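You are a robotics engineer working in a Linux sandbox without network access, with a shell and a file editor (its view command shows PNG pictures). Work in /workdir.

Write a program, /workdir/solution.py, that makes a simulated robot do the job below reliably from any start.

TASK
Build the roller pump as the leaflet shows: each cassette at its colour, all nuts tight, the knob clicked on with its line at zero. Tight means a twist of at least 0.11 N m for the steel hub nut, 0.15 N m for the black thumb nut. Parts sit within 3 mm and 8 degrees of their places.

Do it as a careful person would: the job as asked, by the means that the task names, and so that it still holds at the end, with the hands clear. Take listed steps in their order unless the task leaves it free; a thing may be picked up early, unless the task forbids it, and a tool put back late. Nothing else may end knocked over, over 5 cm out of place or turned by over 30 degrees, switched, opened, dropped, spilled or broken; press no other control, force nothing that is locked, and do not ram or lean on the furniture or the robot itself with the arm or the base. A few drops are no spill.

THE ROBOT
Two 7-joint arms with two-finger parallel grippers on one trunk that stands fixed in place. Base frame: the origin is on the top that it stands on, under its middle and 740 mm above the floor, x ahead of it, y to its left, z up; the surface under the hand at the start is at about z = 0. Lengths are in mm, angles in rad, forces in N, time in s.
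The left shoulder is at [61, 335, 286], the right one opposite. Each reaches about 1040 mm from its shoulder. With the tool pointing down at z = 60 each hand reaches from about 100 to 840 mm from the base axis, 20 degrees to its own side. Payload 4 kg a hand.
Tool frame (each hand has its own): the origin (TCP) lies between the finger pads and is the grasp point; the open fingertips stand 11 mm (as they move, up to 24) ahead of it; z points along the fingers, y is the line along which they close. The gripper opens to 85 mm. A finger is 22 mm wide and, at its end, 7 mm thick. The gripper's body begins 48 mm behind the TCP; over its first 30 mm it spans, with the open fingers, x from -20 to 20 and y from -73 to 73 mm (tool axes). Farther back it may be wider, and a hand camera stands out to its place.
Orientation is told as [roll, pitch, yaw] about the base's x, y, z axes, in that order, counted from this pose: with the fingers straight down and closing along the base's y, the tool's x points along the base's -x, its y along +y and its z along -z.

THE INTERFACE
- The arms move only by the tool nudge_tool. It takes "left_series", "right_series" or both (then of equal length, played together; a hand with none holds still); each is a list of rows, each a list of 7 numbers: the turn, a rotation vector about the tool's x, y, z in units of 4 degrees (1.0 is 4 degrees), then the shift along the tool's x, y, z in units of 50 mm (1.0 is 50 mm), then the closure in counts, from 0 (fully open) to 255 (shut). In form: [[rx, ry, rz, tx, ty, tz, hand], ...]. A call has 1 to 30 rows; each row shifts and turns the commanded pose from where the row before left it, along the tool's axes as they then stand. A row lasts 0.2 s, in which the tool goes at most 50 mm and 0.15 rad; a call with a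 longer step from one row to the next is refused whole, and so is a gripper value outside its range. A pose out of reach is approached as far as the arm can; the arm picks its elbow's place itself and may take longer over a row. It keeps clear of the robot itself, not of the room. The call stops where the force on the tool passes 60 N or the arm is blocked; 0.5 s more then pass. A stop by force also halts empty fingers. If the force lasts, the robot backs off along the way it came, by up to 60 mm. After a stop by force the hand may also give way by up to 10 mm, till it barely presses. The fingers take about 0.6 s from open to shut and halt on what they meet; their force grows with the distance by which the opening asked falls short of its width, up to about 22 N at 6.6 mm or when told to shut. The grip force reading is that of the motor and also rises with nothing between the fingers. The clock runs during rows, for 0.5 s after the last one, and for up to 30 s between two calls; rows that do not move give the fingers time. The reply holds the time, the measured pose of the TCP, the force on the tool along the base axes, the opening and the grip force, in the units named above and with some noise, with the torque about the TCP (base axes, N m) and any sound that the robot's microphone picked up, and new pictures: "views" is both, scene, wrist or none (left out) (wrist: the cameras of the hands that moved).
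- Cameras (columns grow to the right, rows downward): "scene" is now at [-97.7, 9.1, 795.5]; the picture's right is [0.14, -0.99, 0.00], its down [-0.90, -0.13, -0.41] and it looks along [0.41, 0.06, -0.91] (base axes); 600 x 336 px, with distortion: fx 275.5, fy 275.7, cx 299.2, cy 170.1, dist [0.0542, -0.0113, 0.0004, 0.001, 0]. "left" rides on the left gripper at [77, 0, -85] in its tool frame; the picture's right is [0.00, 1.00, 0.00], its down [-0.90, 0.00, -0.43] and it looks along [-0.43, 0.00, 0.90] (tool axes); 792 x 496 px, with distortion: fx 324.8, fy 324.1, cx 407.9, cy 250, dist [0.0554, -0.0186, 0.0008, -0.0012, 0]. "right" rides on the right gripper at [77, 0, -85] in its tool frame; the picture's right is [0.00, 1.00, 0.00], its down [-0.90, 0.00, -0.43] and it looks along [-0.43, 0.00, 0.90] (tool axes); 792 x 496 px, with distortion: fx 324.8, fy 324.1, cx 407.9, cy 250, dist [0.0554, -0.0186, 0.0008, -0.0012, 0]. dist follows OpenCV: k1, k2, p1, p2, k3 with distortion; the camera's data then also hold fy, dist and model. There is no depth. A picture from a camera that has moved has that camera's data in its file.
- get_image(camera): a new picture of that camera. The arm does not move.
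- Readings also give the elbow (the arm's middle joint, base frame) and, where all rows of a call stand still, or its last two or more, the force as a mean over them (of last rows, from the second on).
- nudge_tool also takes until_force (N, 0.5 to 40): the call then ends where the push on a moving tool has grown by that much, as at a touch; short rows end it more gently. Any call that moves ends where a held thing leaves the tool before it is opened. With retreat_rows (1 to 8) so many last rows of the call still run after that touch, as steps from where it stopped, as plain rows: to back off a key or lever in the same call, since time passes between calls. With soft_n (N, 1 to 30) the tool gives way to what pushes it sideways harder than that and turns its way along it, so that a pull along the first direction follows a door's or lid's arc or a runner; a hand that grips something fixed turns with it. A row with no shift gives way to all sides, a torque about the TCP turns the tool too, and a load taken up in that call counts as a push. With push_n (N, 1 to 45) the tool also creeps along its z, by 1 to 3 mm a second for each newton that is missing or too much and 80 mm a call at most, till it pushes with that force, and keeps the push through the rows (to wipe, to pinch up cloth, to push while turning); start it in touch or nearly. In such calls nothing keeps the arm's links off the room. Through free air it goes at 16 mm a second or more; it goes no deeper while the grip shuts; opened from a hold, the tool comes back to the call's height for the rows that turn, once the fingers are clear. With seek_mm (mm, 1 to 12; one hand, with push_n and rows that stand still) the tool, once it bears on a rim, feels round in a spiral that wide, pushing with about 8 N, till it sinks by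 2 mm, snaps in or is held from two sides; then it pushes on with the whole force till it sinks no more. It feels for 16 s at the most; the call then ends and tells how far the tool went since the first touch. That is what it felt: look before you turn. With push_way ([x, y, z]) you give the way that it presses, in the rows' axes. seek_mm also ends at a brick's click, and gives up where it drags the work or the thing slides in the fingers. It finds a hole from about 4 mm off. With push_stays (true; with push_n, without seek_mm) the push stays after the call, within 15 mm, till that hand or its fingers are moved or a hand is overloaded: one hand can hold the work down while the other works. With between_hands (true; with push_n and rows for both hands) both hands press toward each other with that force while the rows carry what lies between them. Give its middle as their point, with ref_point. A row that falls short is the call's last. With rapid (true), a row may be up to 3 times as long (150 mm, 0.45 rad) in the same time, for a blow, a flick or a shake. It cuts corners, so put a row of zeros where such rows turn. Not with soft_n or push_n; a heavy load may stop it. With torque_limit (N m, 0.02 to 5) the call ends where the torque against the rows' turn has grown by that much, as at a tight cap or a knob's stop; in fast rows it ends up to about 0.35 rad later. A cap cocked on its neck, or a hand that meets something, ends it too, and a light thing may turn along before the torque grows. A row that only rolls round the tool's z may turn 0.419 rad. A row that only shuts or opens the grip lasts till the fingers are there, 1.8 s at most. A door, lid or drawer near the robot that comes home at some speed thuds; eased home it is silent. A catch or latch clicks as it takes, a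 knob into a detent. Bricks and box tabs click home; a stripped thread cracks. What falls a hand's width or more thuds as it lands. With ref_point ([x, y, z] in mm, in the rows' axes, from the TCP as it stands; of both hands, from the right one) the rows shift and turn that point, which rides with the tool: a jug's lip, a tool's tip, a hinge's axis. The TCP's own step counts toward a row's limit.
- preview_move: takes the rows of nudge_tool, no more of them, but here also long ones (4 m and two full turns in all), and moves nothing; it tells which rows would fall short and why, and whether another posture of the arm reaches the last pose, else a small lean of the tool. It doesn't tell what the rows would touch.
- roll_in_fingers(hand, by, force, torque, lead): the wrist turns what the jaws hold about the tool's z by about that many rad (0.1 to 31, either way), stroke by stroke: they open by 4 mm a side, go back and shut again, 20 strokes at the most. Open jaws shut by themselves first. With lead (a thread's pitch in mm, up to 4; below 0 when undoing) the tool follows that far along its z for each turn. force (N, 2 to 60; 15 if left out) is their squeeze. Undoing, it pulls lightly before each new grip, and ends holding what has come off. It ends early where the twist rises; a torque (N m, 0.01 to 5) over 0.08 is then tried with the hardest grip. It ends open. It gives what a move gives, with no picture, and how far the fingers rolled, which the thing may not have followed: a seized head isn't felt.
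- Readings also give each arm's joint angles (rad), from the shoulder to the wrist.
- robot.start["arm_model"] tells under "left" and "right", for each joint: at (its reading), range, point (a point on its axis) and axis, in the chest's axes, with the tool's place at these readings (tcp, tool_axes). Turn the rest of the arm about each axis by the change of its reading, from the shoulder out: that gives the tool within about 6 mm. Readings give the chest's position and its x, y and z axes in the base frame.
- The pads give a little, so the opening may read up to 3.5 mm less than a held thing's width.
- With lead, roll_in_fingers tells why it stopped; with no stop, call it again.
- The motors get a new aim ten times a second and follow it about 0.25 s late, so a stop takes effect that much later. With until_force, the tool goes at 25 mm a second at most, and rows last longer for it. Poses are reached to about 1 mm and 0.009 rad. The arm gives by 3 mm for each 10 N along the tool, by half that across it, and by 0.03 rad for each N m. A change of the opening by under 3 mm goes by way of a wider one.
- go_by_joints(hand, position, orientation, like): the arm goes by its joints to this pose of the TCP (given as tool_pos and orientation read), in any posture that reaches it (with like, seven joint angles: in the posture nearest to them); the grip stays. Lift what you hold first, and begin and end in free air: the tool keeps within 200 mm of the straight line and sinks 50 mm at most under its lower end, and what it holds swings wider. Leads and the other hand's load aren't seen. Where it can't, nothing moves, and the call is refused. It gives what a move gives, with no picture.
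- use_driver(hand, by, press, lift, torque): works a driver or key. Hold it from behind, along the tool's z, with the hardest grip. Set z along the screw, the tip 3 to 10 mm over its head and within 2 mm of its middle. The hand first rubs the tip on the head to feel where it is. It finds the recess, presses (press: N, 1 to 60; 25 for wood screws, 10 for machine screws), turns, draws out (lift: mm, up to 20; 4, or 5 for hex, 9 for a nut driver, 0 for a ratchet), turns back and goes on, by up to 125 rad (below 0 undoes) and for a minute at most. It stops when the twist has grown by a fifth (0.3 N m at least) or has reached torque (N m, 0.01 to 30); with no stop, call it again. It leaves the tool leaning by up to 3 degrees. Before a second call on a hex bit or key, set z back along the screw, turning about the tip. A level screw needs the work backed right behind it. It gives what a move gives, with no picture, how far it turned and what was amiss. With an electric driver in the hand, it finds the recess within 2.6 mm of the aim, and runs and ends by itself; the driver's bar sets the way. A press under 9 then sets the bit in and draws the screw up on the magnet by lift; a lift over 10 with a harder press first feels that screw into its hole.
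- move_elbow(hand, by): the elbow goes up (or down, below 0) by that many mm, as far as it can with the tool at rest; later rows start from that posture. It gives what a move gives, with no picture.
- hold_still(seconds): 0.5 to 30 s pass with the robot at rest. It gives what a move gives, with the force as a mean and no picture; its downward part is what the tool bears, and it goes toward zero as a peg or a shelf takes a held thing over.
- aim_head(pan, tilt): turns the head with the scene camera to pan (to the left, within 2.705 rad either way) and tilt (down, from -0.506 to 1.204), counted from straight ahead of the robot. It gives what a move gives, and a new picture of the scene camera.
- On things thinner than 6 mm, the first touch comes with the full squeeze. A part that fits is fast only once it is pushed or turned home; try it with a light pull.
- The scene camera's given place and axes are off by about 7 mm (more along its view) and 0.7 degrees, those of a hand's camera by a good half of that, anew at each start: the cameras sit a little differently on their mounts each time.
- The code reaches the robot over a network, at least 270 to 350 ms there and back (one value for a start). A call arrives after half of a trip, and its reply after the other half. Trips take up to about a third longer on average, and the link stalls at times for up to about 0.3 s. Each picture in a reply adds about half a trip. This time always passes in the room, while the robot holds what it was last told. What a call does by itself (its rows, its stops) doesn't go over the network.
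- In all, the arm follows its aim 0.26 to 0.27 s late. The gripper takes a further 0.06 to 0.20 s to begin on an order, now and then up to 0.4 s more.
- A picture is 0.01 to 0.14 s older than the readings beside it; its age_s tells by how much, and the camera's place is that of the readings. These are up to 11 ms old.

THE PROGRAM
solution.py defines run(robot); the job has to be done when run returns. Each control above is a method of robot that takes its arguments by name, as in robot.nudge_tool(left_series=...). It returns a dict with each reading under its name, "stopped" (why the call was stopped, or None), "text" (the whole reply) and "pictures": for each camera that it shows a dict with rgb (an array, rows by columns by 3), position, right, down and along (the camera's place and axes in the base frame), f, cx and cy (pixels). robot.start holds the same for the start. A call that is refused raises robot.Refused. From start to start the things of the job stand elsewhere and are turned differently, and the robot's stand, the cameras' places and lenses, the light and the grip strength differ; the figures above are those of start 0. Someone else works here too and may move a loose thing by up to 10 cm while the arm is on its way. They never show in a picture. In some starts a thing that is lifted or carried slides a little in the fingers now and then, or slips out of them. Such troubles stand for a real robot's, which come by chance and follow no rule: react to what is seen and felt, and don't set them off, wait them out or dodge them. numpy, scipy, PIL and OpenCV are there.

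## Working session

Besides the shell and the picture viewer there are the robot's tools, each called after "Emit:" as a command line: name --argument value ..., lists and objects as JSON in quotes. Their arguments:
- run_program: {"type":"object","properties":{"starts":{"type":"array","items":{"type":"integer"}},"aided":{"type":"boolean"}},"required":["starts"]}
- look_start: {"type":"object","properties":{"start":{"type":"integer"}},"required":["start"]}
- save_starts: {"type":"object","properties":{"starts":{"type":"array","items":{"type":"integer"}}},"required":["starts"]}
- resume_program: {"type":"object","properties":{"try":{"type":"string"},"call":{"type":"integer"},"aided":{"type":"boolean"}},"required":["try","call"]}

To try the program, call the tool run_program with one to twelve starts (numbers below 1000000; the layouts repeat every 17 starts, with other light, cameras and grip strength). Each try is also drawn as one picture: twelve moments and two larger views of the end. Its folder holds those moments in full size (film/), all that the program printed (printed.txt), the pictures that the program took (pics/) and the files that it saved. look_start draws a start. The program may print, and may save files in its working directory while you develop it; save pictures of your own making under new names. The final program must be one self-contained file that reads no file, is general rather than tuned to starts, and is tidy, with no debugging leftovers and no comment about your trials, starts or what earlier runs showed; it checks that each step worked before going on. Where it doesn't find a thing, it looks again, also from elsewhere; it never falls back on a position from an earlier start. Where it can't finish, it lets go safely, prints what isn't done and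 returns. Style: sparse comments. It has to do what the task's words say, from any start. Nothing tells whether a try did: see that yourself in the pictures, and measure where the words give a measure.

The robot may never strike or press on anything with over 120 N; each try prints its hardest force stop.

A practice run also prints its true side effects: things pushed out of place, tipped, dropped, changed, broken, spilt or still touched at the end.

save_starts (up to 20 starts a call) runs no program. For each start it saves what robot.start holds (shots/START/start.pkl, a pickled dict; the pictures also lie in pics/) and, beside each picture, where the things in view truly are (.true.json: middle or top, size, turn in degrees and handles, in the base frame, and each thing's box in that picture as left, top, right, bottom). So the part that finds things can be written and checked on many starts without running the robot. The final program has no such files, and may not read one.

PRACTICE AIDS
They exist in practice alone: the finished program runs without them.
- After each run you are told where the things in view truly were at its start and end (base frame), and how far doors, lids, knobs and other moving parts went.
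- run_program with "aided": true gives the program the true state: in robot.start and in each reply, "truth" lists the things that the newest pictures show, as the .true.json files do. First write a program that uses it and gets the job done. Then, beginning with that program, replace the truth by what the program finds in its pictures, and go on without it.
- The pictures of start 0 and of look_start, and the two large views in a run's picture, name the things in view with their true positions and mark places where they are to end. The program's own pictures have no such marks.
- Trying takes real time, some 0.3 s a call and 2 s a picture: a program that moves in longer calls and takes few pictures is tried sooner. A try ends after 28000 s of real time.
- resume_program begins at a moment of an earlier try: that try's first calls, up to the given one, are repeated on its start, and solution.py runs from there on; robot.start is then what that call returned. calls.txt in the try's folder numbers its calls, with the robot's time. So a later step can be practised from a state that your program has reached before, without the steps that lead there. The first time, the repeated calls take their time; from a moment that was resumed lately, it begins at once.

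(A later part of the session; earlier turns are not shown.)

```bash
cd /workdir/dev; cat p2_*.py p3_*.py
```

```text
# ---------------------------------------------------------------- parts
# A part's origin is the middle of its underside; a cassette's lies under its stud hole.
# The drive's origin is on its deck at the centre shaft, with x toward the dial's zero.

DECK = 60.2
STUD_Y = 54.0
POST_TOP = 48.6
KNOB_AT = (-66.0, -48.0)
MARKS = [(x, y) for x in (-36.37, 32.63) for y in (61.6, -61.6)]
PINS = 21.2 * np.array([(1, 0), (0, 1), (-1, 0), (0, -1)])
CASSETTE_PLAN = [(-28.5, -26), (12, -26), (12, 26), (-28.5, 26)]


def steps(low, high, gap):
    return np.linspace(low, high, int(np.ceil((high - low) / gap)) + 1)


def column(x, y, radius, low, high, gap=6.0):
    rings = [(z, radius) for z in steps(low, high, gap)] + [(high, r) for r in np.arange(radius - gap, 0, -gap)]
    return np.vstack([circle(x, y, z, r, gap=gap)[:, :3] for z, r in rings])


def block(xs, ys, zs, gap=6.0):
    grid = np.stack(np.meshgrid(*(steps(*span, gap) for span in (xs, ys, zs)), indexing='ij'), -1)
    shell = np.ones(grid.shape[:3], bool)
    shell[1:-1, 1:-1, 1:-1] = False
    return grid[shell]


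def facing(outline, eye):
    return outline[((eye - outline[:, :3]) * outline[:, 3:6]).sum(1) > 0]


def rotor_outline(eye):
    pins = [flanks(x, y, 11, 29, 2.42, eye, gap=1.0) for x, y in PINS]
    return np.vstack([circle(0, 0, 8, 28.05, gap=2.5), circle(0, 0, 27.5, 7.5, gap=0.8),
                      circle(0, 0, 27.5, 4.3, LIGHTER, gap=0.7), *pins])


def roller_outline(eye):
    return np.vstack([circle(0, 0, 17.8, 7.4, gap=0.6), circle(0, 0, 17.2, 2.8, LIGHTER, gap=0.8),
                      flanks(0, 0, 8, 16, 7.4, eye)])


def held_roller_outline(eye):
    return np.vstack([roller_outline(eye), facing(circle(0, 0, 0.2, 7.4, gap=0.5), eye)])


def filled_rotor_outline(eye, filled):
    """The rotor on its shaft, with rollers on some of its pins."""
    edges = [circle(0, 0, 27.5, 7.5, gap=1.2)]
    for (x, y), roller in zip(PINS, filled):
        edges.append(flanks(x, y, 27.5 if roller else 11, 29.5, 2.42, eye, gap=0.7))
        if roller:
            edges.append(circle(x, y, 26.6, 7.4, gap=1.0))
    return np.vstack(edges)


def plate_outline(eye):
    holes = [circle(x, y, 4.0, 2.9, gap=0.7) for x, y in PINS]
    return np.vstack([circle(0, 0, 4, 28.05), circle(0, 0, 13.8, 11.05), circle(0, 0, 13.9, 4.35, gap=1.0), *holes])


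def nut_outline(eye):
    return np.vstack([circle(0, 0, 13.7, 11.95, gap=0.8), circle(0, 0, 14, 3.2, LIGHTER, gap=0.6)])


def knob_outline(eye):
    return np.vstack([circle(0, 0, 17.7, 12, gap=0.9), rectangle(6.5, 0, 18, 5.2, 1.0, -LIGHTER, gap=0.5)])


def cassette_outline(eye):
    top, foot = (np.vstack([line((*a, z), (*b, z)) for a, b in zip(CASSETTE_PLAN, CASSETTE_PLAN[1:])]) for z in (36, 0))
    return np.vstack([top, facing(foot, eye), circle(-54, 0, 36, 35.5, span=(-0.72, 0.72)),
                      circle(0, 0, 36, 3.7, LIGHTER, gap=0.6)])


def guard_outline(eye):
    """Of a clear sheet, the edges that bound it in the picture."""
    def rim(z):
        holes = [circle(x, 0, z, r) * [1, 1, 1, -1, -1, -1, 1, 1, 1, 1, 1, 1] for x, r in
                 ((0, 15), (-STUD_Y, 4), (STUD_Y, 4))]
        return np.vstack([rectangle(0, 0, z, 68, 25), *holes])
    top, foot = rim(6), rim(0)
    near = ((eye - top[:, :3]) * top[:, 3:6]).sum(1) > 0
    return np.vstack([top[~near], foot[near]])


def turned_solid(cylinders, *marks):
    """The outline, from any side, of upright cylinders (x, y, radius, low, high) with marks on their ends."""
    rims = np.vstack([*marks, *(circle(x, y, z, r, gap=0.5 + r / 20) for x, y, r, *ends in cylinders for z in ends)])

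    def outline(eye):
        edges = np.vstack([rims, *(flanks(x, y, low + 0.5, high, r, eye, gap=1.0) for x, y, r, low, high in cylinders)])
        rays, shown = edges[:, :3] - eye + 1e-9, np.ones(len(edges), bool)
        for x, y, radius, low, high in cylinders:
            ends = np.sort(([low + 0.2, high - 0.2] - eye[2]) / rays[:, 2:], axis=1)
            nearest = -rays[:, :2] @ (eye[:2] - [x, y]) / (rays[:, :2] ** 2).sum(1)
            t = np.clip(nearest, ends[:, 0], np.minimum(ends[:, 1], 1))
            shown &= (ends[:, 0] > 1) | (np.linalg.norm(eye[:2] - [x, y] + t[:, None] * rays[:, :2], axis=1) > radius - 0.2)
        return edges[shown]
    return outline


def bores(radius, *heights, places=((0, 0),)):
    return np.vstack([circle(x, y, z, radius, gap=0.65) for x, y in places for z in heights])


CASSETTE_EDGES = np.vstack([*(line((*a, z), (*b, z)) for a, b in zip(CASSETTE_PLAN, CASSETTE_PLAN[1:]) for z in (0, 36)),
                            *(circle(-54, 0, z, 35.5, span=(-0.72, 0.72)) for z in (0, 36)),
                            *(edge_rows(np.linspace((*c, 1), (*c, 35), 24), [*np.sign(c), 0], UP, ANY) for c in CASSETTE_PLAN),
                            bores(3.7, 0, 36), bores(3, 0, places=((0, -16), (0, 16)))])


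def cassette_solid(eye):
    boxes = [(Pose([-3.3, 0, 18]), [15, 25.7, 17.7]), *((Pose([-22, y, 18]), [5, 2, 17.7]) for y in (-23.7, 23.7))]
    return CASSETTE_EDGES[~hidden(eye, CASSETTE_EDGES[:, :3], boxes)]


MARK_OUTLINE = np.vstack([rectangle(x, y, 0, 3.6, 10.7, [1, 0, 0] if y > 0 else [0, 0, 1], 1.0) for x, y in MARKS])


# Tint against the table; its spread; height, radius and added half length of the face that shows it;
# the least match of the outline that counts as the part.
LOOKS = {'blue cassette': ([-0.45, -0.3, 0.44], [0.35, 0.2, 0.17], (30, 24, 0), 0.52),
         'orange cassette': ([-0.4, 0.58, -0.6], [0.35, 0.18, 0.24], (30, 24, 0), 0.52),
         'plate': ([-1.0, 1.1, -0.2], [0.45, 0.35, 0.15], (4, 25, 0), 0.45),
         'guard': ([-0.36, -0.025, 0.0], [0.18, 0.035, 0.03], (6, 25, 45), 0.45),
         'rotor': ([-0.1, 0.055, -0.05], [0.4, 0.035, 0.035], (8, 25, 0), 0.27),
         'knob': ([-0.67, -0.26, -0.27], [0.25, 0.1, 0.1], (18, 11, 0), 0.42),
         'thumb nut': ([-0.9, 0.04, -0.03], [0.25, 0.07, 0.07], (14, 11, 0), 0.48),
         'roller': ([0.2, 0.065, -0.07], [0.18, 0.04, 0.04], (16, 6.5, 0), 0.42),
         'hub nut': ([0.0, 0.06, -0.06], [0.4, 0.035, 0.035], (14, 11, 0), 0.36)}


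ENDS, ACROSS, AROUND = (0, np.pi), (np.pi / 2, -np.pi / 2), np.radians(np.arange(0, 360, 15))
NOTHING = np.zeros((0, 3))


class Grip:
    """Jaws across width at x, their tips this high over the part's underside, at these turns."""

    def __init__(self, width, tips, turns=AROUND, x=0.0):
        self.width, self.tips, self.turns, self.x = width, tips, turns, x

    def tool(self, turned, lean=0.0):
        """The tool's pose in the part's frame."""
        axes = attitude(turned) @ turn([0, lean, 0])
        height = self.tips + 7 * np.cos(lean) + 11 * abs(np.sin(lean))
        return Pose([self.x, 0, height], axes).backed(tip_reach(self.width) - 7)


class Shape:
    """What a part looks like and takes up as it rests on a level surface.

    outline serves to place it, solid to tell how it lies; period is the turn after
    which it looks the same, 0 for a round one.
    """
    yaws = [0.0]

    def __init__(self, upright, outline, solid, body, period):
        self.upright, self.outline, self.solid, self.body, self.period = upright, outline, solid, body, period
        self.height, self.middle = body[:, 2].max(), (body.min(0) + body.max(0)) / 2
        self.radius = np.linalg.norm(body[:, :2], axis=1).max()
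        self.top = outline(1e4 * UP)[::6, :3]

    def landing(self, turned, about=(0, -1, 0)):
        """Its pose on the table once it has been turned by that much about a level axis."""
        axes = turn(np.multiply(turned, about))
        return Pose(-(self.body @ axes[2]).min() * UP, axes)


class Kind(Shape):
    """A part that stands upright; waist is the width and the span of height at which it is widest."""

    def __init__(self, name, outline, solid, body, period, grips, waist, tipped, rest=0.0):
        super().__init__(self, outline, solid, body, period)
        self.name, self.grips, self.waist, self.rest = name, grips, waist, rest
        self.colour, self.spread, (self.face_z, self.face_radius, self.face_length), self.sure = LOOKS[name]
        self.face = circle(0, 0, self.face_z, (0.8 if self.face_length else 0.55) * self.face_radius)[:, :3]
        self.lies = [self, *(Lie(self, *way) for way in tipped)]

    def coloured(self, tint):
        """How well a tint fits the part, in the light or in some thing's shade."""
        return np.maximum(likeness(tint, self.colour, self.spread), 0.5 * likeness(tint + [0.4, 0, 0], self.colour, self.spread))


class Lie(Shape):
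    """A part that has tipped over about y; rightings are the turns back after which it comes to rest better."""
    sure = 0.22

    def __init__(self, kind, tilt, spin, rightings):
        axes = turn([0, np.radians(tilt), 0]) @ about_z(np.radians(spin))
        middle = axes @ kind.middle
        inner = Pose([-middle[0], -middle[1], -(kind.body @ axes[2]).min()], axes)

        def solid(eye):
            edges = kind.solid(inner.into(eye))
            return np.hstack([inner.out(edges[:, :3]), edges[:, 3:6] @ axes.T, edges[:, 6:9] @ axes.T, edges[:, 9:]])

        super().__init__(kind, solid, solid, inner.out(kind.body), TAU)
        self.name, self.face, self.rightings = kind.name, inner.out(kind.face), np.radians(rightings)
        self.width, low, high = kind.waist
        self.waist = inner.out(steps(low, high, 1)[:, None] * UP)
        x, _, z = self.waist.mean(0)
        self.grips = [Grip(self.width, max(1.5, z - 9), ACROSS if spin == 90 else ENDS, x)]
        for turned in AROUND[2:12:2]:
            width = np.ptp(self.body @ about_z(turned)[:, 1])
            self.grips += [Grip(width, max(1.5, self.height / 2 - 9), (turned, turned + np.pi))] * bool(width < 68)
        self.grips = [grip for grip in self.grips if self.spares(grip.tool(grip.turns[0]), grip.width)]
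        if tilt == 180 and kind.solid is not cassette_solid:
            self.period, self.yaws = kind.period % TAU, AROUND

    def spares(self, tool, width):
        """Whether the hand can close at this pose with only its pads on the part."""
        return all(clearance(tool.backed(back), width + 6, self.body) > 0.5 for back in (0, 15, 30))

    @cached_property
    def righting_grasps(self):
        """Ways to take it and put it down turned, as (worth, the tool in its frame, the turn)."""
        ways = []
        for turned, lean in product(ENDS, np.radians(range(-72, 73, 9))):
            tools = [Grip(self.width, tips, x=x).tool(turned, lean)
                     for tips in np.arange(1.5, self.height, 3) for x in self.waist[:, 0].mean() + np.arange(-20, 21, 2)]
            held = [(np.abs(tool.into(self.waist) - [0, 0, tip_reach(self.width) - 12]) < 11.5)[:, ::2].all(1) for tool in tools]
            options = [(min(12, pad.sum()) - 0.2 * abs(tool.into(self.waist[pad])[:, 0].mean()) - 2 * rank, tool, by)
                       for tool, pad in zip(tools, held) if pad.sum() > min(4, len(pad) - 2)
                       for rank, by in enumerate(self.rightings)]
            for worth, tool, by in sorted(options, key=lambda option: -option[0]):
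                if (all(clearance(pose, self.width, NOTHING) > 10 for pose in (self.landing(by) * tool, tool))
                        and self.spares(tool, self.width)):
                    ways.append((worth, tool, by))
                    break
        return ways


NUT_SOLID = turned_solid([(0, 0, 7, 0, 5), (0, 0, 12.1, 5, 14)], bores(3.3, 0, 14))
NUT_BODY = np.vstack([column(0, 0, 7, 0, 5), column(0, 0, 12.3, 5, 14)])
NUT_LIES = [(42, 0, (42, 32)), (90, 0, (90, 80, 70)), (180, 0, (90, 84, 78))]
CASSETTE_BODY = np.vstack([block((-28.5, 12), (-26, 26), (0, 36)), block((-39, -28), (26, 46), (14, 22)),
                           block((-39, -28), (-46, -26), (14, 22))])
HUB_NUT, THUMB_NUT = (Kind(name, nut_outline, NUT_SOLID, NUT_BODY, 0, [Grip(24, 3)], (24, 5, 14), NUT_LIES)
                      for name in ('hub nut', 'thumb nut'))
BLUE, ORANGE = (Kind(colour + ' cassette', cassette_outline, cassette_solid, CASSETTE_BODY, TAU,
                     [Grip(52, 14, ENDS, -3), Grip(32, 23, ACROSS, -4)], (52, 0, 36),
                     [(90, 0, (90, 80, 70)), (180, 0, (90, 80, 70))]) for colour in ('blue', 'orange'))
ROTOR = Kind('rotor', rotor_outline,
             turned_solid([(0, 0, 28, 0, 8), (0, 0, 7.5, 8, 27.5), *((x, y, 2.42, 8, 31) for x, y in PINS)],
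                          bores(4.3, 27.5), rectangle(0, 0, 0, 4.3, 4.3, gap=0.7)),
             np.vstack([column(0, 0, 28, 0, 8), column(0, 0, 7.5, 8, 27.5), *(column(x, y, 2.5, 8, 32) for x, y in PINS)]),
             TAU / 4, [Grip(56, 1.5, np.radians([a + d for a in (45, 135, 225, 315) for d in (-15, 0, 15)]))],
             (56, 0, 8), [(101, 0, (101, 85, 70)), (115, 45, (100, 85, 70)), (180, 0, (100, 85, 70))])
ROLLER = Kind('roller', roller_outline, turned_solid([(0, 0, 7.4, 0, 18)], bores(3.2, 0, 18)),
              column(0, 0, 7.4, 0, 18), 0, [Grip(14.7, 5)], (14.7, 0, 18), [(90, 0, (90, 80, 70))])
PLATE = Kind('plate', plate_outline,
             turned_solid([(0, 0, 28, 0, 4), (0, 0, 11, 4, 14)], bores(4.3, 0, 14), bores(2.9, 0, 4, places=PINS)),
             np.vstack([column(0, 0, 28, 0, 4), column(0, 0, 11, 4, 14)]),
             TAU / 4, [Grip(22, 6.8)], (56, 0, 4), [(180, 0, (116, 110, 105))])
KNOB = Kind('knob', knob_outline, turned_solid([(0, 0, 12.9, 0, 17.5)], bores(3.5, 0)), column(0, 0, 13, 0, 18),
            TAU, [Grip(26, 4)], (26, 0, 17), [(90, 0, (90, 77, 65)), (180, 0, (90, 80, 70))])
GUARD = Kind('guard', guard_outline, guard_outline, block((-68, 68), (-25, 25), (0, 6)), np.pi,
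             [Grip(50, -2, ENDS), *(Grip(50, 1.3, ENDS, x) for x in (0, -20, 20, -40, 40, -55, 55))], (50, 0, 6), [], rest=13)
KINDS = [BLUE, ORANGE, PLATE, GUARD, ROTOR, KNOB, THUMB_NUT, ROLLER, HUB_NUT]
LOOK_ALIKES = [THUMB_NUT, ROLLER, HUB_NUT]

DRIVE_BODY = np.vstack([block((-92, 58), (-80, 80), (-DECK, 0), 8), column(0, 0, 4, 0, POST_TOP),
                        column(0, STUD_Y, 3, 0, POST_TOP), column(0, -STUD_Y, 3, 0, POST_TOP),
                        column(*KNOB_AT, 3, 0, 14)])
REST_BODY = np.vstack([block((-42, 42), (-22, 22), (0, 3)), *(block((x, x + 9), (-22, 22), (0, 13)) for x in (-42, 33))])
TRUNK_BODY = np.vstack([column(0, 0, 52, 0, 45, 10), block((-100, 82), (-26, 26), (85, 124), 10),
                        block((-80, 15), (-24, 24), (45, 700), 16)])


def leaflet_body():
    """A board that leans back on a prop; the origin is the middle of its foot."""
    body = block((-3, 196), (-216, 216), (0, 268), 12)
    body[:, 0] += (1 - body[:, 0] / 196) * body[:, 2] * np.tan(np.pi / 6)
    return body


def walls(table):
    """Where walls may stand: behind the table, and a little way from its ends."""
    (near, right), (far, left) = table + [[0, -50], [0, 50]]
    sides = [((far, far), (right, left)), ((near, far), (right, right)), ((near, far), (left, left))]
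    return np.vstack([block(xs, ys, (0, 800), 25) for xs, ys in sides])


LEAFLET_BODY = leaflet_body()
UNSEEN_BODY = block((100, 700), (-600, 600), (265, 265), 30)


class Part:
    def __init__(self, kind, pose):
        self.kind, self.pose = kind, pose

    @property
    def points(self):
        return self.pose.out(self.kind.body)


class Seat:
    """Where a part goes on the drive, and how far over that it first meets its post."""

    def __init__(self, kind, x, y, z, yaw, entry, torque=None):
        self.kind, self.pose, self.entry, self.torque = kind, Pose.level(x, y, z, yaw), entry, torque
        self.filled = False


def leaflet_steps():
    return [[Seat(ROTOR, 0, 0, 0.6, 0, POST_TOP - 0.6)],
            [Seat(ROLLER, x, y, 9.4, 0, 23.4) for x, y in PINS],
            [Seat(PLATE, 0, 0, 28.2, 0, POST_TOP - 28.2)],
            [Seat(HUB_NUT, 0, 0, 42.2, 0, POST_TOP - 42.2, torque=0.17)],
            [Seat(BLUE, 0, STUD_Y, 0, np.pi / 2, POST_TOP), Seat(ORANGE, 0, -STUD_Y, 0, -np.pi / 2, POST_TOP)],
            [Seat(GUARD, 0, 0, 36, np.pi / 2, 19)],
            [Seat(THUMB_NUT, 0, y, 42, 0, POST_TOP - 42, torque=0.22) for y in (STUD_Y, -STUD_Y)],
            [Seat(KNOB, *KNOB_AT, 1, 0, 13)]]


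# ---------------------------------------------------------------- arms

class Trouble(Exception):
    """A step did not work, and may be tried again."""


class Stuck(Exception):
    """The job cannot go on."""


class Linkage:
    """An arm's joints, and how its controller moves them."""
    SWING = 110.0

    def __init__(self, model, chest):
        self.zero, self.hinges, self.limits = (np.array(model[key]) for key in ('at', 'axis', 'range'))
        self.pivots = np.add(chest, [*model['point'], model['tcp']])
        self.tool_axes = np.transpose(model['tool_axes'])

    def place(self, joints):
        """The places of the joints, the tool's pose, and how that changes with each joint."""
        turns = np.array(list(accumulate(turn(self.hinges * (joints - self.zero)[:, None]), np.matmul)))
        links, axes = (np.einsum('ijk,ik->ij', turns, v) for v in (np.diff(self.pivots, axis=0), self.hinges))
        points = np.cumsum([self.pivots[0], *links], 0)
        rates = np.hstack([np.cross(axes, points[7] - points[:7]) / 1000, axes]).T
        return points, Pose(points[7], turns[-1] @ self.tool_axes), rates

    def swing(self, joints):
        """How far the elbow stands to the side of the line from shoulder to wrist."""
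        points = self.place(joints)[0][:, :2]
        (x, y), (u, v) = points[[3, 5]] - points[0]
        return abs(x * v - y * u) / np.hypot(u, v)

    def follow(self, joints, pose):
        for share in (0.5, *[1] * 8):
            _, tool, rates = self.place(joints)
            miss = np.r_[(pose.pos - tool.pos) / 1000, turn_of(pose.axes @ tool.axes.T)]
            step = share * rates.T @ np.linalg.solve(rates @ rates.T + 1e-5 * np.eye(6), miss)
            joints = joints + step / max(1, np.abs(step).max() / 0.25)
            if share == 1 and np.abs(step).max() < 0.15:
                break
        return joints

    def elbow_lifted(self, joints):
        for _ in range(15):
            if self.swing(joints) < 0.45 * self.SWING:
                break
            idle = 0.1 * np.linalg.svd(self.place(joints)[2])[2][-1]
            joints = max(joints + idle, joints - idle, key=lambda other: self.place(other)[0][3, 2])
        return joints

    def foresee(self, joints, poses):
        """The joints at each pose, and whether the elbow has to be lifted before it."""
        for pose in poses:
            ahead = self.follow(joints, pose)
            swung = self.swing(ahead) > self.SWING
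            joints = self.follow(self.elbow_lifted(joints), pose) if swung else ahead
            yield joints, swung

    def strain(self, joints, room):
        """0 for an easy posture, over 1 with a joint at its end, over 2 with a link too near the room."""
        shoulder, elbow, wrist = self.place(joints)[0][1:6:2]
        links = np.vstack([np.linspace(shoulder, elbow, 7)[3:], np.linspace(elbow, wrist, 7)[1:]])
        spare = min((joints - self.limits[:, 0]).min(), (self.limits[:, 1] - joints).min())
        wound = np.abs(joints[::2]) - [2.5, 2.1, 2.1, 2.7]
        return max(0.0, 0.03 - joints[1], wound.max(), (spare < 0.01) * min(1.9, 1.1 - spare),
                   (70 - room.query(links)[0].min()) / 9)


class Arm:
    def __init__(self, robot, name):
        self.robot, self.name = robot, name
        self.side = 1 if name == 'left' else -1
        start = robot.start
        self.linkage = Linkage(start['arm_model'][name], start['chest position'])
        self.shoulder = np.array([*self.linkage.pivots[0, :2], self.linkage.pivots[1, 2]])
        self.camera = Camera()
        self.closure, self.load, self.heard = 0, None, ''
        self.note(start)
        self.parking = self.at(0, 470, 400, 150)
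        self.column = np.vstack([column(*self.shoulder[:2], 47, 0, 210, 10), column(*self.shoulder[:2], 62, 220, 345, 14)])
        joints = [self.shoulder, self.shoulder + [105, 0, 408], self.parking.backed(WRIST).pos, self.parking.pos]
        spine = np.vstack([np.linspace(a, b, 16) for a, b in zip(joints, joints[1:])])
        self.parked_links = (spine[:, None] + 36 * CORNERS).reshape(-1, 3)

    def note(self, reply):
        self.reply = reply
        self.pose = tool_pose(reply, self.name)
        self.width = reply[self.name + '_width']
        self.force = np.array(reply.get(self.name + '_mean force', reply[self.name + '_force']))
        self.joints = np.array(reply[self.name + '_joint angles'])
        self.heard += f" {reply.get('heard') or ''}".rstrip()
        return reply

    def azimuth(self, pose):
        x, y, _ = pose.backed(WRIST).pos - self.shoulder
        return np.arctan2(y, x)

    def twist(self, pose):
        """The wrist's roll at a pose: pi is the middle of its range, 0 and two pi its ends."""
        return (self.azimuth(pose) - yaw_and_lean(pose.axes)[0]) % TAU

    def bends(self, pose):
        """How far the upper arm leans outward at a pose with the elbow up, and how far the wrist is bent."""
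        reach = pose.backed(WRIST).pos - self.shoulder
        distance = min(max(norm(reach), 150), 730)
        lean = (np.arctan2(norm(reach[:2]), reach[2])
                - np.arccos((UPPER_ARM ** 2 + distance ** 2 - FOREARM ** 2) / (2 * UPPER_ARM * distance)))
        forearm = reach - UPPER_ARM * about_z(self.azimuth(pose)) @ [np.sin(lean), 0, np.cos(lean)]
        return lean, np.arccos(np.clip(forearm @ pose.axes[:, 2] / norm(forearm), -1, 1))

    def spare_reach(self, pose):
        distance = norm(pose.backed(WRIST).pos - self.shoulder)
        return min(distance - 250, 718 - distance, 200 * (1.95 - self.bends(pose)[1]))

    def at(self, azimuth, radius, z, twist):
        """An upright pose round the arm's own base; angles in degrees."""
        x, y, _ = self.shoulder + about_z(np.radians(azimuth)) @ [radius, 0, 0]
        return Pose([x, y, z], attitude(np.radians(azimuth - twist)))

    def track(self, stops, step=45.0):
        """Poses a row apart along straight legs, with the wrist kept off its ends."""
        here, felt = self.pose, np.pi + self.side * self.joints[6]
        twist = felt + wrap(self.twist(here) - felt)
        poses = []
        for stop in stops:
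            goal = self.twist(stop)
            if norm(turn_of(here.axes.T @ stop.axes)) < 0.2 and norm(stop.pos - here.pos) < 150:
                goal = twist + wrap(goal - twist)
            leans = [yaw_and_lean(p.axes)[1] for p in (here, stop)]

            def between(t):
                pose = Pose(here.pos + t * (stop.pos - here.pos), attitude(0, leans[0] + t * (leans[1] - leans[0])))
                return Pose(pose.pos, pose.axes @ about_z(twist + t * (goal - twist) - self.azimuth(pose)))

            count = max(1, int(np.ceil(norm(stop.pos - here.pos) / step)))
            while True:
                leg = [between(t) for t in np.linspace(0, 1, count + 1)]
                worst = max(norm(turn_of(a.axes.T @ b.axes)) for a, b in zip(leg, leg[1:]))
                if worst <= 0.145 or count > 150:
                    break
                count = int(count * worst / 0.14) + 1
            poses += leg[1:]
            here, twist = stop, goal
        return poses

    def suppose(self, stops):
        """For a copy of the arm: takes it as moved through the stops, and gives its joints on the way."""
        postures = [self.joints, *(joints for joints, _ in self.linkage.foresee(self.joints, self.track(stops)))]
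        self.pose, self.joints = [self.pose, *stops][-1], postures[-1]
        return postures

    def rows(self, poses):
        return [[*(turn_of(a.axes.T @ b.axes) / np.radians(4)).tolist(), *(a.into(b.pos) / 50).tolist(), self.closure]
                for a, b in zip([self.pose] + poses, poses)]

    def still(self, count=1):
        return [[0.0] * 6 + [self.closure]] * count

    def play(self, rows, **options):
        for first in range(0, len(rows), 30):
            reply = self.note(self.robot.nudge_tool(**{self.name + '_series': rows[first:first + 30]}, **options))
            if reply['stopped']:
                break
        return reply['stopped']

    def calm_rows(self, poses):
        """How many poses can be run through in one go; near the wrist's end the elbow is hard to foresee."""
        for count, (joints, swung) in enumerate(self.linkage.foresee(self.joints, poses[:30])):
            if swung or (count >= 6 and abs(joints[6]) > 2.7):
                return count
        return min(30, len(poses))

    def move(self, *stops, step=45.0):
        """Goes through the stops, and halts to lift the elbow wherever that would swing out."""
        poses = self.track(stops, step)
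        while poses:
            count = self.calm_rows(poses)
            if not count:
                self.note(self.robot.move_elbow(hand=self.name, by=100))
                count = max(1, self.calm_rows(poses))
            stopped = self.play(self.rows(poses[:count]))
            if stopped:
                raise Trouble(f'the {self.name} hand was stopped: {stopped}')
            poses = poses[count:]
        if norm(self.pose.pos - stops[-1].pos) > 12 or norm(turn_of(self.pose.axes.T @ stops[-1].axes)) > 0.15:
            raise Trouble(f'the {self.name} hand fell short of its aim')

    def feel(self, goal, force, step=4.0):
        """Goes toward goal and tells whether it touched something."""
        return bool(self.play(self.rows(self.track([goal], step)), until_force=force))

    def settle(self, goal, within=0.5, tries=4):
        for _ in range(tries):
            miss = self.pose.into(goal.pos)
            if norm(miss * [1, 1, 0.4]) < within and norm(turn_of(self.pose.axes.T @ goal.axes)) < 0.008:
                break
            self.move(goal)

    def aim_jaws(self, width):
        self.closure = float(np.clip(round((85 - width) * 3), 0, 255))

    def jaws(self, width):
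        self.aim_jaws(width)
        self.play(self.still())

    def look(self):
        self.play(self.still(), views='wrist')
        return View(self.reply, self.name, self.camera)
```

```bash
cd /workdir/dev; cat p4_*.py
```

```text
# ---------------------------------------------------------------- finding things

def fit_level(views, outline, pose, screens=(), spread=3.0, reaches=(5, 3, 2, 1.5), loose=0.001):
    """Shifts and turns a pose until the outline lies on the edges; also gives the share that does.

    Its height and tilt change only as far as loose allows.
    """
    def moved(x):
        return Pose(pose.pos + x[:3], turn(x[3:]) @ pose.axes)

    def unscreened(eye):
        edges = outline(eye)
        return edges[~hidden(pose.out(eye), pose.out(edges[:, :3]), screens)]

    x, share = fit_outline(views, unscreened, lambda x, view: view.eye.inverse() * moved(x), np.zeros(6),
                           [spread, spread, loose, loose / 40, loose / 40, spread / 30], reaches)
    return moved(x), share


class Load:
    """A part between the fingers, and its pose in the tool frame."""

    def __init__(self, part, view):
        self.kind, self.width = part.kind, view.width
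        self.pad = np.array([0, 0, tip_reach(view.width) - 7])
        self.pose = self.fit(view, view.tool.inverse() * part.pose, [1.5, 1.5, 0.1, 0.002, 0.05])[0]
        self.shown, share = self.refit(view, self.pose)
        dbg('held', self.pose.pos, self.shown.pos - self.pose.pos, np.degrees(turn_of(self.shown.axes @ self.pose.axes.T)), share)  #D
        if share > 0.7 and self.apart(self.shown, self.pose) > 2:
            self.pose = self.shown

    def shifted(self, pose, x):
        """After shifts, a swing between the pads and a turn about the part's own axis."""
        swing = turn([0, x[3], 0])
        return Pose(self.pad + x[:3] + swing @ (pose.pos - self.pad), swing @ pose.axes @ about_z(x[4]))

    def fit(self, view, pose, spread, first=None):
        outline = held_roller_outline if self.kind is ROLLER else self.kind.outline
        x, share = fit_outline([view], outline, lambda x, _: view.camera.mount.inverse() * self.shifted(pose, x),
                               np.zeros(5), spread, (5, 3, 2, 1.5, 1.5), first)
        return self.shifted(pose, x), share

    def refit(self, view, pose):
        spread = [0.5, 0.5, 3, 0.1, 0.05]
        best = self.fit(view, pose, spread)
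        for first in np.vstack([sign * np.diag([0, 0, 3, 0.1, 0.2])[2:] for sign in (1, -1, 2, -2)]):
            if best[1] < 0.9:
                other = self.fit(view, pose, spread, first)
                best = other if other[1] > best[1] + 0.08 else best
        return best

    @staticmethod
    def apart(one, two):
        return max(norm(one.pos - two.pos) / 0.75, norm(turn_of(one.axes @ two.axes.T)) / 0.03)

    def follow(self, view):
        """Takes account of a slide in the fingers; gives 'steady', 'slid' or 'unclear'."""
        now, share = self.refit(view, self.shown)
        dbg('in hand', now.pos - self.shown.pos, np.degrees(turn_of(now.axes @ self.shown.axes.T)), share)  #D
        if share < 0.45:
            return 'unclear'
        if self.apart(now, self.shown) < 1:
            return 'steady'
        self.pose, self.shown = now * self.shown.inverse() * self.pose, now
        return 'slid'


def level_grid(middle, half, cell):
    xs, ys = (m + cell * np.arange(-np.ceil(h / cell), np.ceil(h / cell) + 1) for m, h in zip(middle, half))
    return np.stack(np.meshgrid(xs, ys, [0.0], indexing='ij'), -1)[:, :, 0]


class Chart:
    """The table as a grid, and how well each view sees its cells."""

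    def __init__(self, views, screens, corners, cell=2.5):
        self.views, self.screens, self.cell = views, screens, cell
        self.grid = level_grid(np.mean(corners, 0), np.ptp(corners, axis=0) / 2, cell)
        coarse = self.grid[::2, ::2] + 10 * UP
        self.weights = []
        for view in views:
            away = np.linalg.norm(coarse - view.eye.pos, axis=-1)
            shown = view.shows(coarse, screens) & (away < 720)
            weight = (shown * np.minimum(1, (380 / away) ** 3)).astype(np.float32)
            self.weights.append(cv2.resize(weight, self.grid.shape[1::-1]))
        self.seen = sum(self.weights, np.zeros(self.grid.shape[:2], np.float32))

    def tints(self, z):
        for view, weight in zip(self.views, self.weights):
            if weight.any():
                yield view.sample(view.project(self.grid + z * UP), view.tint), weight

    def bare(self):
        """How much each cell looks like bare table in the view that shows it so most."""
        bare = 0 * self.seen
        for tint, weight in self.tints(0):
            table = likeness(tint, 0, [0.5, 0.04, 0.04]).astype(np.float32)
            bare = np.maximum(bare, cv2.blur(table, (3, 3)) * (weight > 0.1))
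        return bare

    def spots(self, kind):
        """The places that have most of a part's colour, the best first."""
        like = 0 * self.seen
        for tint, weight in self.tints(kind.face_z + kind.rest):
            like += weight * kind.coloured(tint) / (self.seen + 0.03)
        radius, score = kind.face_radius, 0 * self.seen
        half = 1.5 * radius + 9 + kind.face_length
        for yaw in np.arange(0, np.pi, 0.15) if kind.face_length else [0]:
            x, y, _ = np.moveaxis(level_grid((0, 0), (half, half), self.cell) @ about_z(yaw), -1, 0)
            away = np.hypot(np.maximum(np.abs(x) - kind.face_length, 0), y)
            face, around = away <= radius, (away > radius + 3) & (away <= 1.5 * radius + 9)
            score = np.maximum(score, cv2.filter2D(like, -1, face / face.sum() - 0.8 * around / around.sum()))
        while score.max() > 0.08:
            spot = self.grid[np.unravel_index(score.argmax(), score.shape)]
            yield spot
            score[np.linalg.norm(self.grid - spot, axis=-1) < 1.2 * radius + 5] = 0

    def best_views(self, kind, spot):
        worth = [view.shows(spot + kind.top, self.screens).mean() ** 2 / norm(view.eye.pos - spot) for view in self.views]
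        return [self.views[i] for i in np.argsort(worth)[::-1][:3] if worth[i] > 0.4 * max(worth)]


def match(views, outline, poses, screens=(), shifts=np.zeros((1, 3))):
    """How well an outline lies on edges at the best of these poses and shifts, and that pose."""
    best = -1.0, None
    for pose in poses:
        total, count = np.zeros(len(shifts)), 8
        for view in views:
            edges = outline(pose.into(view.eye.pos))[::2]
            edges = edges[view.shows(pose.out(edges[:, :3]), screens)]
            if len(edges):
                uv, normal = edge_pixels(view, view.eye.inverse() * pose, edges)
                middle = pose.out(edges[:, :3].mean(0))
                ridges = view.sample(uv + (view.project(middle + shifts) - view.project(middle))[:, None], view.ridges)
                nx, ny = normal.T
                total += ridges[..., 0] @ (nx * nx - ny * ny) + ridges[..., 1] @ (2 * nx * ny)
                count += len(edges)
        if total.max() / count > best[0]:
            best = total.max() / count, Pose(pose.pos + shifts[total.argmax()], pose.axes)
    return best


def in_the_way(screens, views, spot, reach):
    return [box for box in screens if any(hidden(v.eye.pos, spot + CORNERS * reach, [box]).any() for v in views)]


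def pixel_size(views, spot):
    return min(norm(view.eye.pos - spot) for view in views) / views[0].lens[0, 0]


def colour_match(views, shape, pose, screens):
    face = pose.out(shape.face)
    tints = [view.sample(view.project(face), view.tint)[view.shows(face, screens)] for view in views]
    return max((shape.upright.coloured(np.median(tint, 0)) for tint in tints if len(tint) > 4), default=0.0)


def locate(views, shape, guess, screens, reach):
    """A part's pose near a guess, how well its edges match, and how well its colour does."""
    screens, pixel = in_the_way(screens, views, guess.pos, shape.radius + reach), pixel_size(views, guess.pos)
    turns = wrap(np.arange(0, shape.period or 0.01, np.radians(7.5 if pixel > 1 else 5)), shape.period or TAU)
    poses = [Pose(guess.pos, about_z(t) @ guess.axes) for t in turns if shape is shape.upright or abs(t) < 0.3]
    pose = match(views, shape.outline, poses, screens, level_grid((0, 0), (reach, reach), 1.3 * pixel).reshape(-1, 3))[1]
    pose = fit_level(views, shape.outline, pose, screens, reaches=(3, 2, 1.5))[0]
    return pose, match(views, shape.outline, [pose], screens)[0], colour_match(views, shape, pose, screens)


def search(chart, kind, count):
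    """Poses of the upright parts of a kind that show at the best spots of their colour."""
    for spot in islice(chart.spots(kind), count):
        guess = Pose(spot + kind.rest * UP)
        views = chart.best_views(kind, guess.pos)
        if views:
            pose, edges, colour = locate(views, kind, guess, chart.screens, 0.6 * kind.face_radius)
            if edges > kind.sure and colour > 0.3:
                yield pose


def fit_leaning(views, kind, pose, screens):
    """Poses of a sheet that lies on the table, on its rest, or aslant between the two."""
    slants = [kind.landing(0.3, about_z(angle)[0]) for angle in AROUND[::3]]
    for start in [Pose([0, 0, 0]), Pose(kind.rest * UP), *slants]:
        found = fit_level(views, kind.solid, pose * start, screens, 8, (14, 10, 7, 5, 3, 2, 1.5), 6)[0]
        if found.axes[2, 2] > 0.997:
            found = Pose.level(*found.pos[:2], pose.pos[2] + kind.rest * (found.pos[2] - pose.pos[2] > kind.rest / 2), found.yaw)
        yield found


def identify(views, kind, spot, screens, reach):
    """The part, upright or tipped over, that fits best near a spot, and how well its edges and its colour match."""
    screens, pixel = in_the_way(screens, views, spot, kind.radius + reach), pixel_size(views, spot)
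    shifts = level_grid((0, 0), (reach, reach), 1.3 * pixel).reshape(-1, 3)
    step = np.clip(2.5 * pixel / kind.radius, 0.07, 0.26)
    parts = []
    for lie in kind.lies:
        poses = [Pose.level(*spot, yaw).raised(kind.rest / 2) for yaw in np.arange(0, lie.period or 0.01, step)]
        pose = match(views, lie.solid, poses, screens, shifts)[1].raised(-kind.rest / 2)
        fits = (fit_leaning(views, kind, pose, screens) if kind.rest
                else fit_level(views, lie.solid, pose, screens, reaches=(3, 2, 1.5))[:1])
        parts += [Part(lie, fit) for fit in fits]
    scores = np.array([match(views, part.kind.solid, [part.pose], screens)[0] for part in parts])
    sizes = [sum(len(part.kind.solid(part.pose.into(view.eye.pos))) for view in views) for part in parts]
    best = np.argmax((scores - min(0.25, 0.6 * scores.max())) * sizes)
    return parts[best], scores[best], colour_match(views, parts[best].kind, parts[best].pose, screens)


def deck_marks(view, kind):
    """Middles of the patches of a cassette's colour that have the size of the drive's marks."""
    mask = (likeness(view.tint, kind.colour, 1.5 * np.array(kind.spread)) * view.clear > 0.25).astype(np.uint8)
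    found = []
    for contour in cv2.findContours(mask, cv2.RETR_EXTERNAL, cv2.CHAIN_APPROX_NONE)[0]:
        middle, sides, _ = cv2.minAreaRect(view.on_level(contour, DECK)[:, :2].astype(np.float32))
        if 3 < min(sides) < 12 and 14 < max(sides) < 27:
            found.append(middle)
    return np.reshape(found, (-1, 2))


def find_drive(views):
    """The drive's rough pose from three or four of its marks in one view, or None."""
    best = 2.4, None
    for view in views:
        blue, orange = deck_marks(view, BLUE), deck_marks(view, ORANGE)
        for b, o, x in ((b, o, x) for b in blue for o in orange for x, _ in MARKS[::2]):
            pose = Pose.level(*(b + o) / 2, DECK, np.arctan2(o[0] - b[0], b[1] - o[1])) * Pose([-x, 0, 0])
            misses = [np.linalg.norm((blue if m[1] > 0 else orange) - pose.out([*m, 0])[:2], axis=1).min() for m in MARKS]
            score = np.exp(-(np.array(misses) / 7) ** 2).sum()
            best = max(best, (score, pose), key=lambda option: option[0])
    return best[1]


def find_table(views, screens):
    """Two opposite corners of the table top, as far as it shows."""
    chart = Chart(views, screens, [(-100, -1000), (1000, 1000)], 5)
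    score = (chart.bare() - 0.6) * (chart.seen > 0.1) - 0.02

    def span(sums):
        totals = np.r_[0, np.cumsum(sums)]
        end = np.argmax(totals - np.minimum.accumulate(totals))
        return slice(np.argmin(totals[:end + 1]), end + 1)

    ys = slice(None)
    for _ in range(2):
        xs = span(np.maximum(score[:, ys], -0.3).sum(1))
        ys = span(score[xs].sum(0))
    return chart.grid[xs, ys][[0, -1], [0, -1], :2]


def find_leaflet(chart):
    """The leaflet's pose from the patch of table that its foot takes, or None."""
    free = ((chart.bare() - 0.45) * (chart.seen > 0.1)).astype(np.float32)[::2, ::2]
    cells = level_grid((0, 0), (270, 270), 2 * chart.cell)
    best = 0.3, None
    for yaw in np.radians(np.arange(-60, 61, 1.5)):
        x, y, _ = np.moveaxis(np.abs(cells @ about_z(yaw) - [30, 0, 0]), -1, 0)
        ahead = (cells @ about_z(yaw))[..., 0] < 30
        inside, around = (x < 30) & (y < 210), (x < np.where(ahead, 55, 30)) & (y < 250)
        ends = around & (y >= 210)
        front = around & ~inside & ~ends
        kernel = 0.6 * front / front.sum() + 0.4 * ends / ends.sum() - inside / inside.sum()
        score = cv2.filter2D(free, -1, kernel.astype(np.float32), borderType=cv2.BORDER_CONSTANT)
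        i, j = np.unravel_index(score.argmax(), score.shape)
        best = max(best, (score[i, j], Pose(chart.grid[2 * i, 2 * j], about_z(yaw))), key=lambda option: option[0])
    dbg('leaflet score', best[0])  #D
    return best[1]
```

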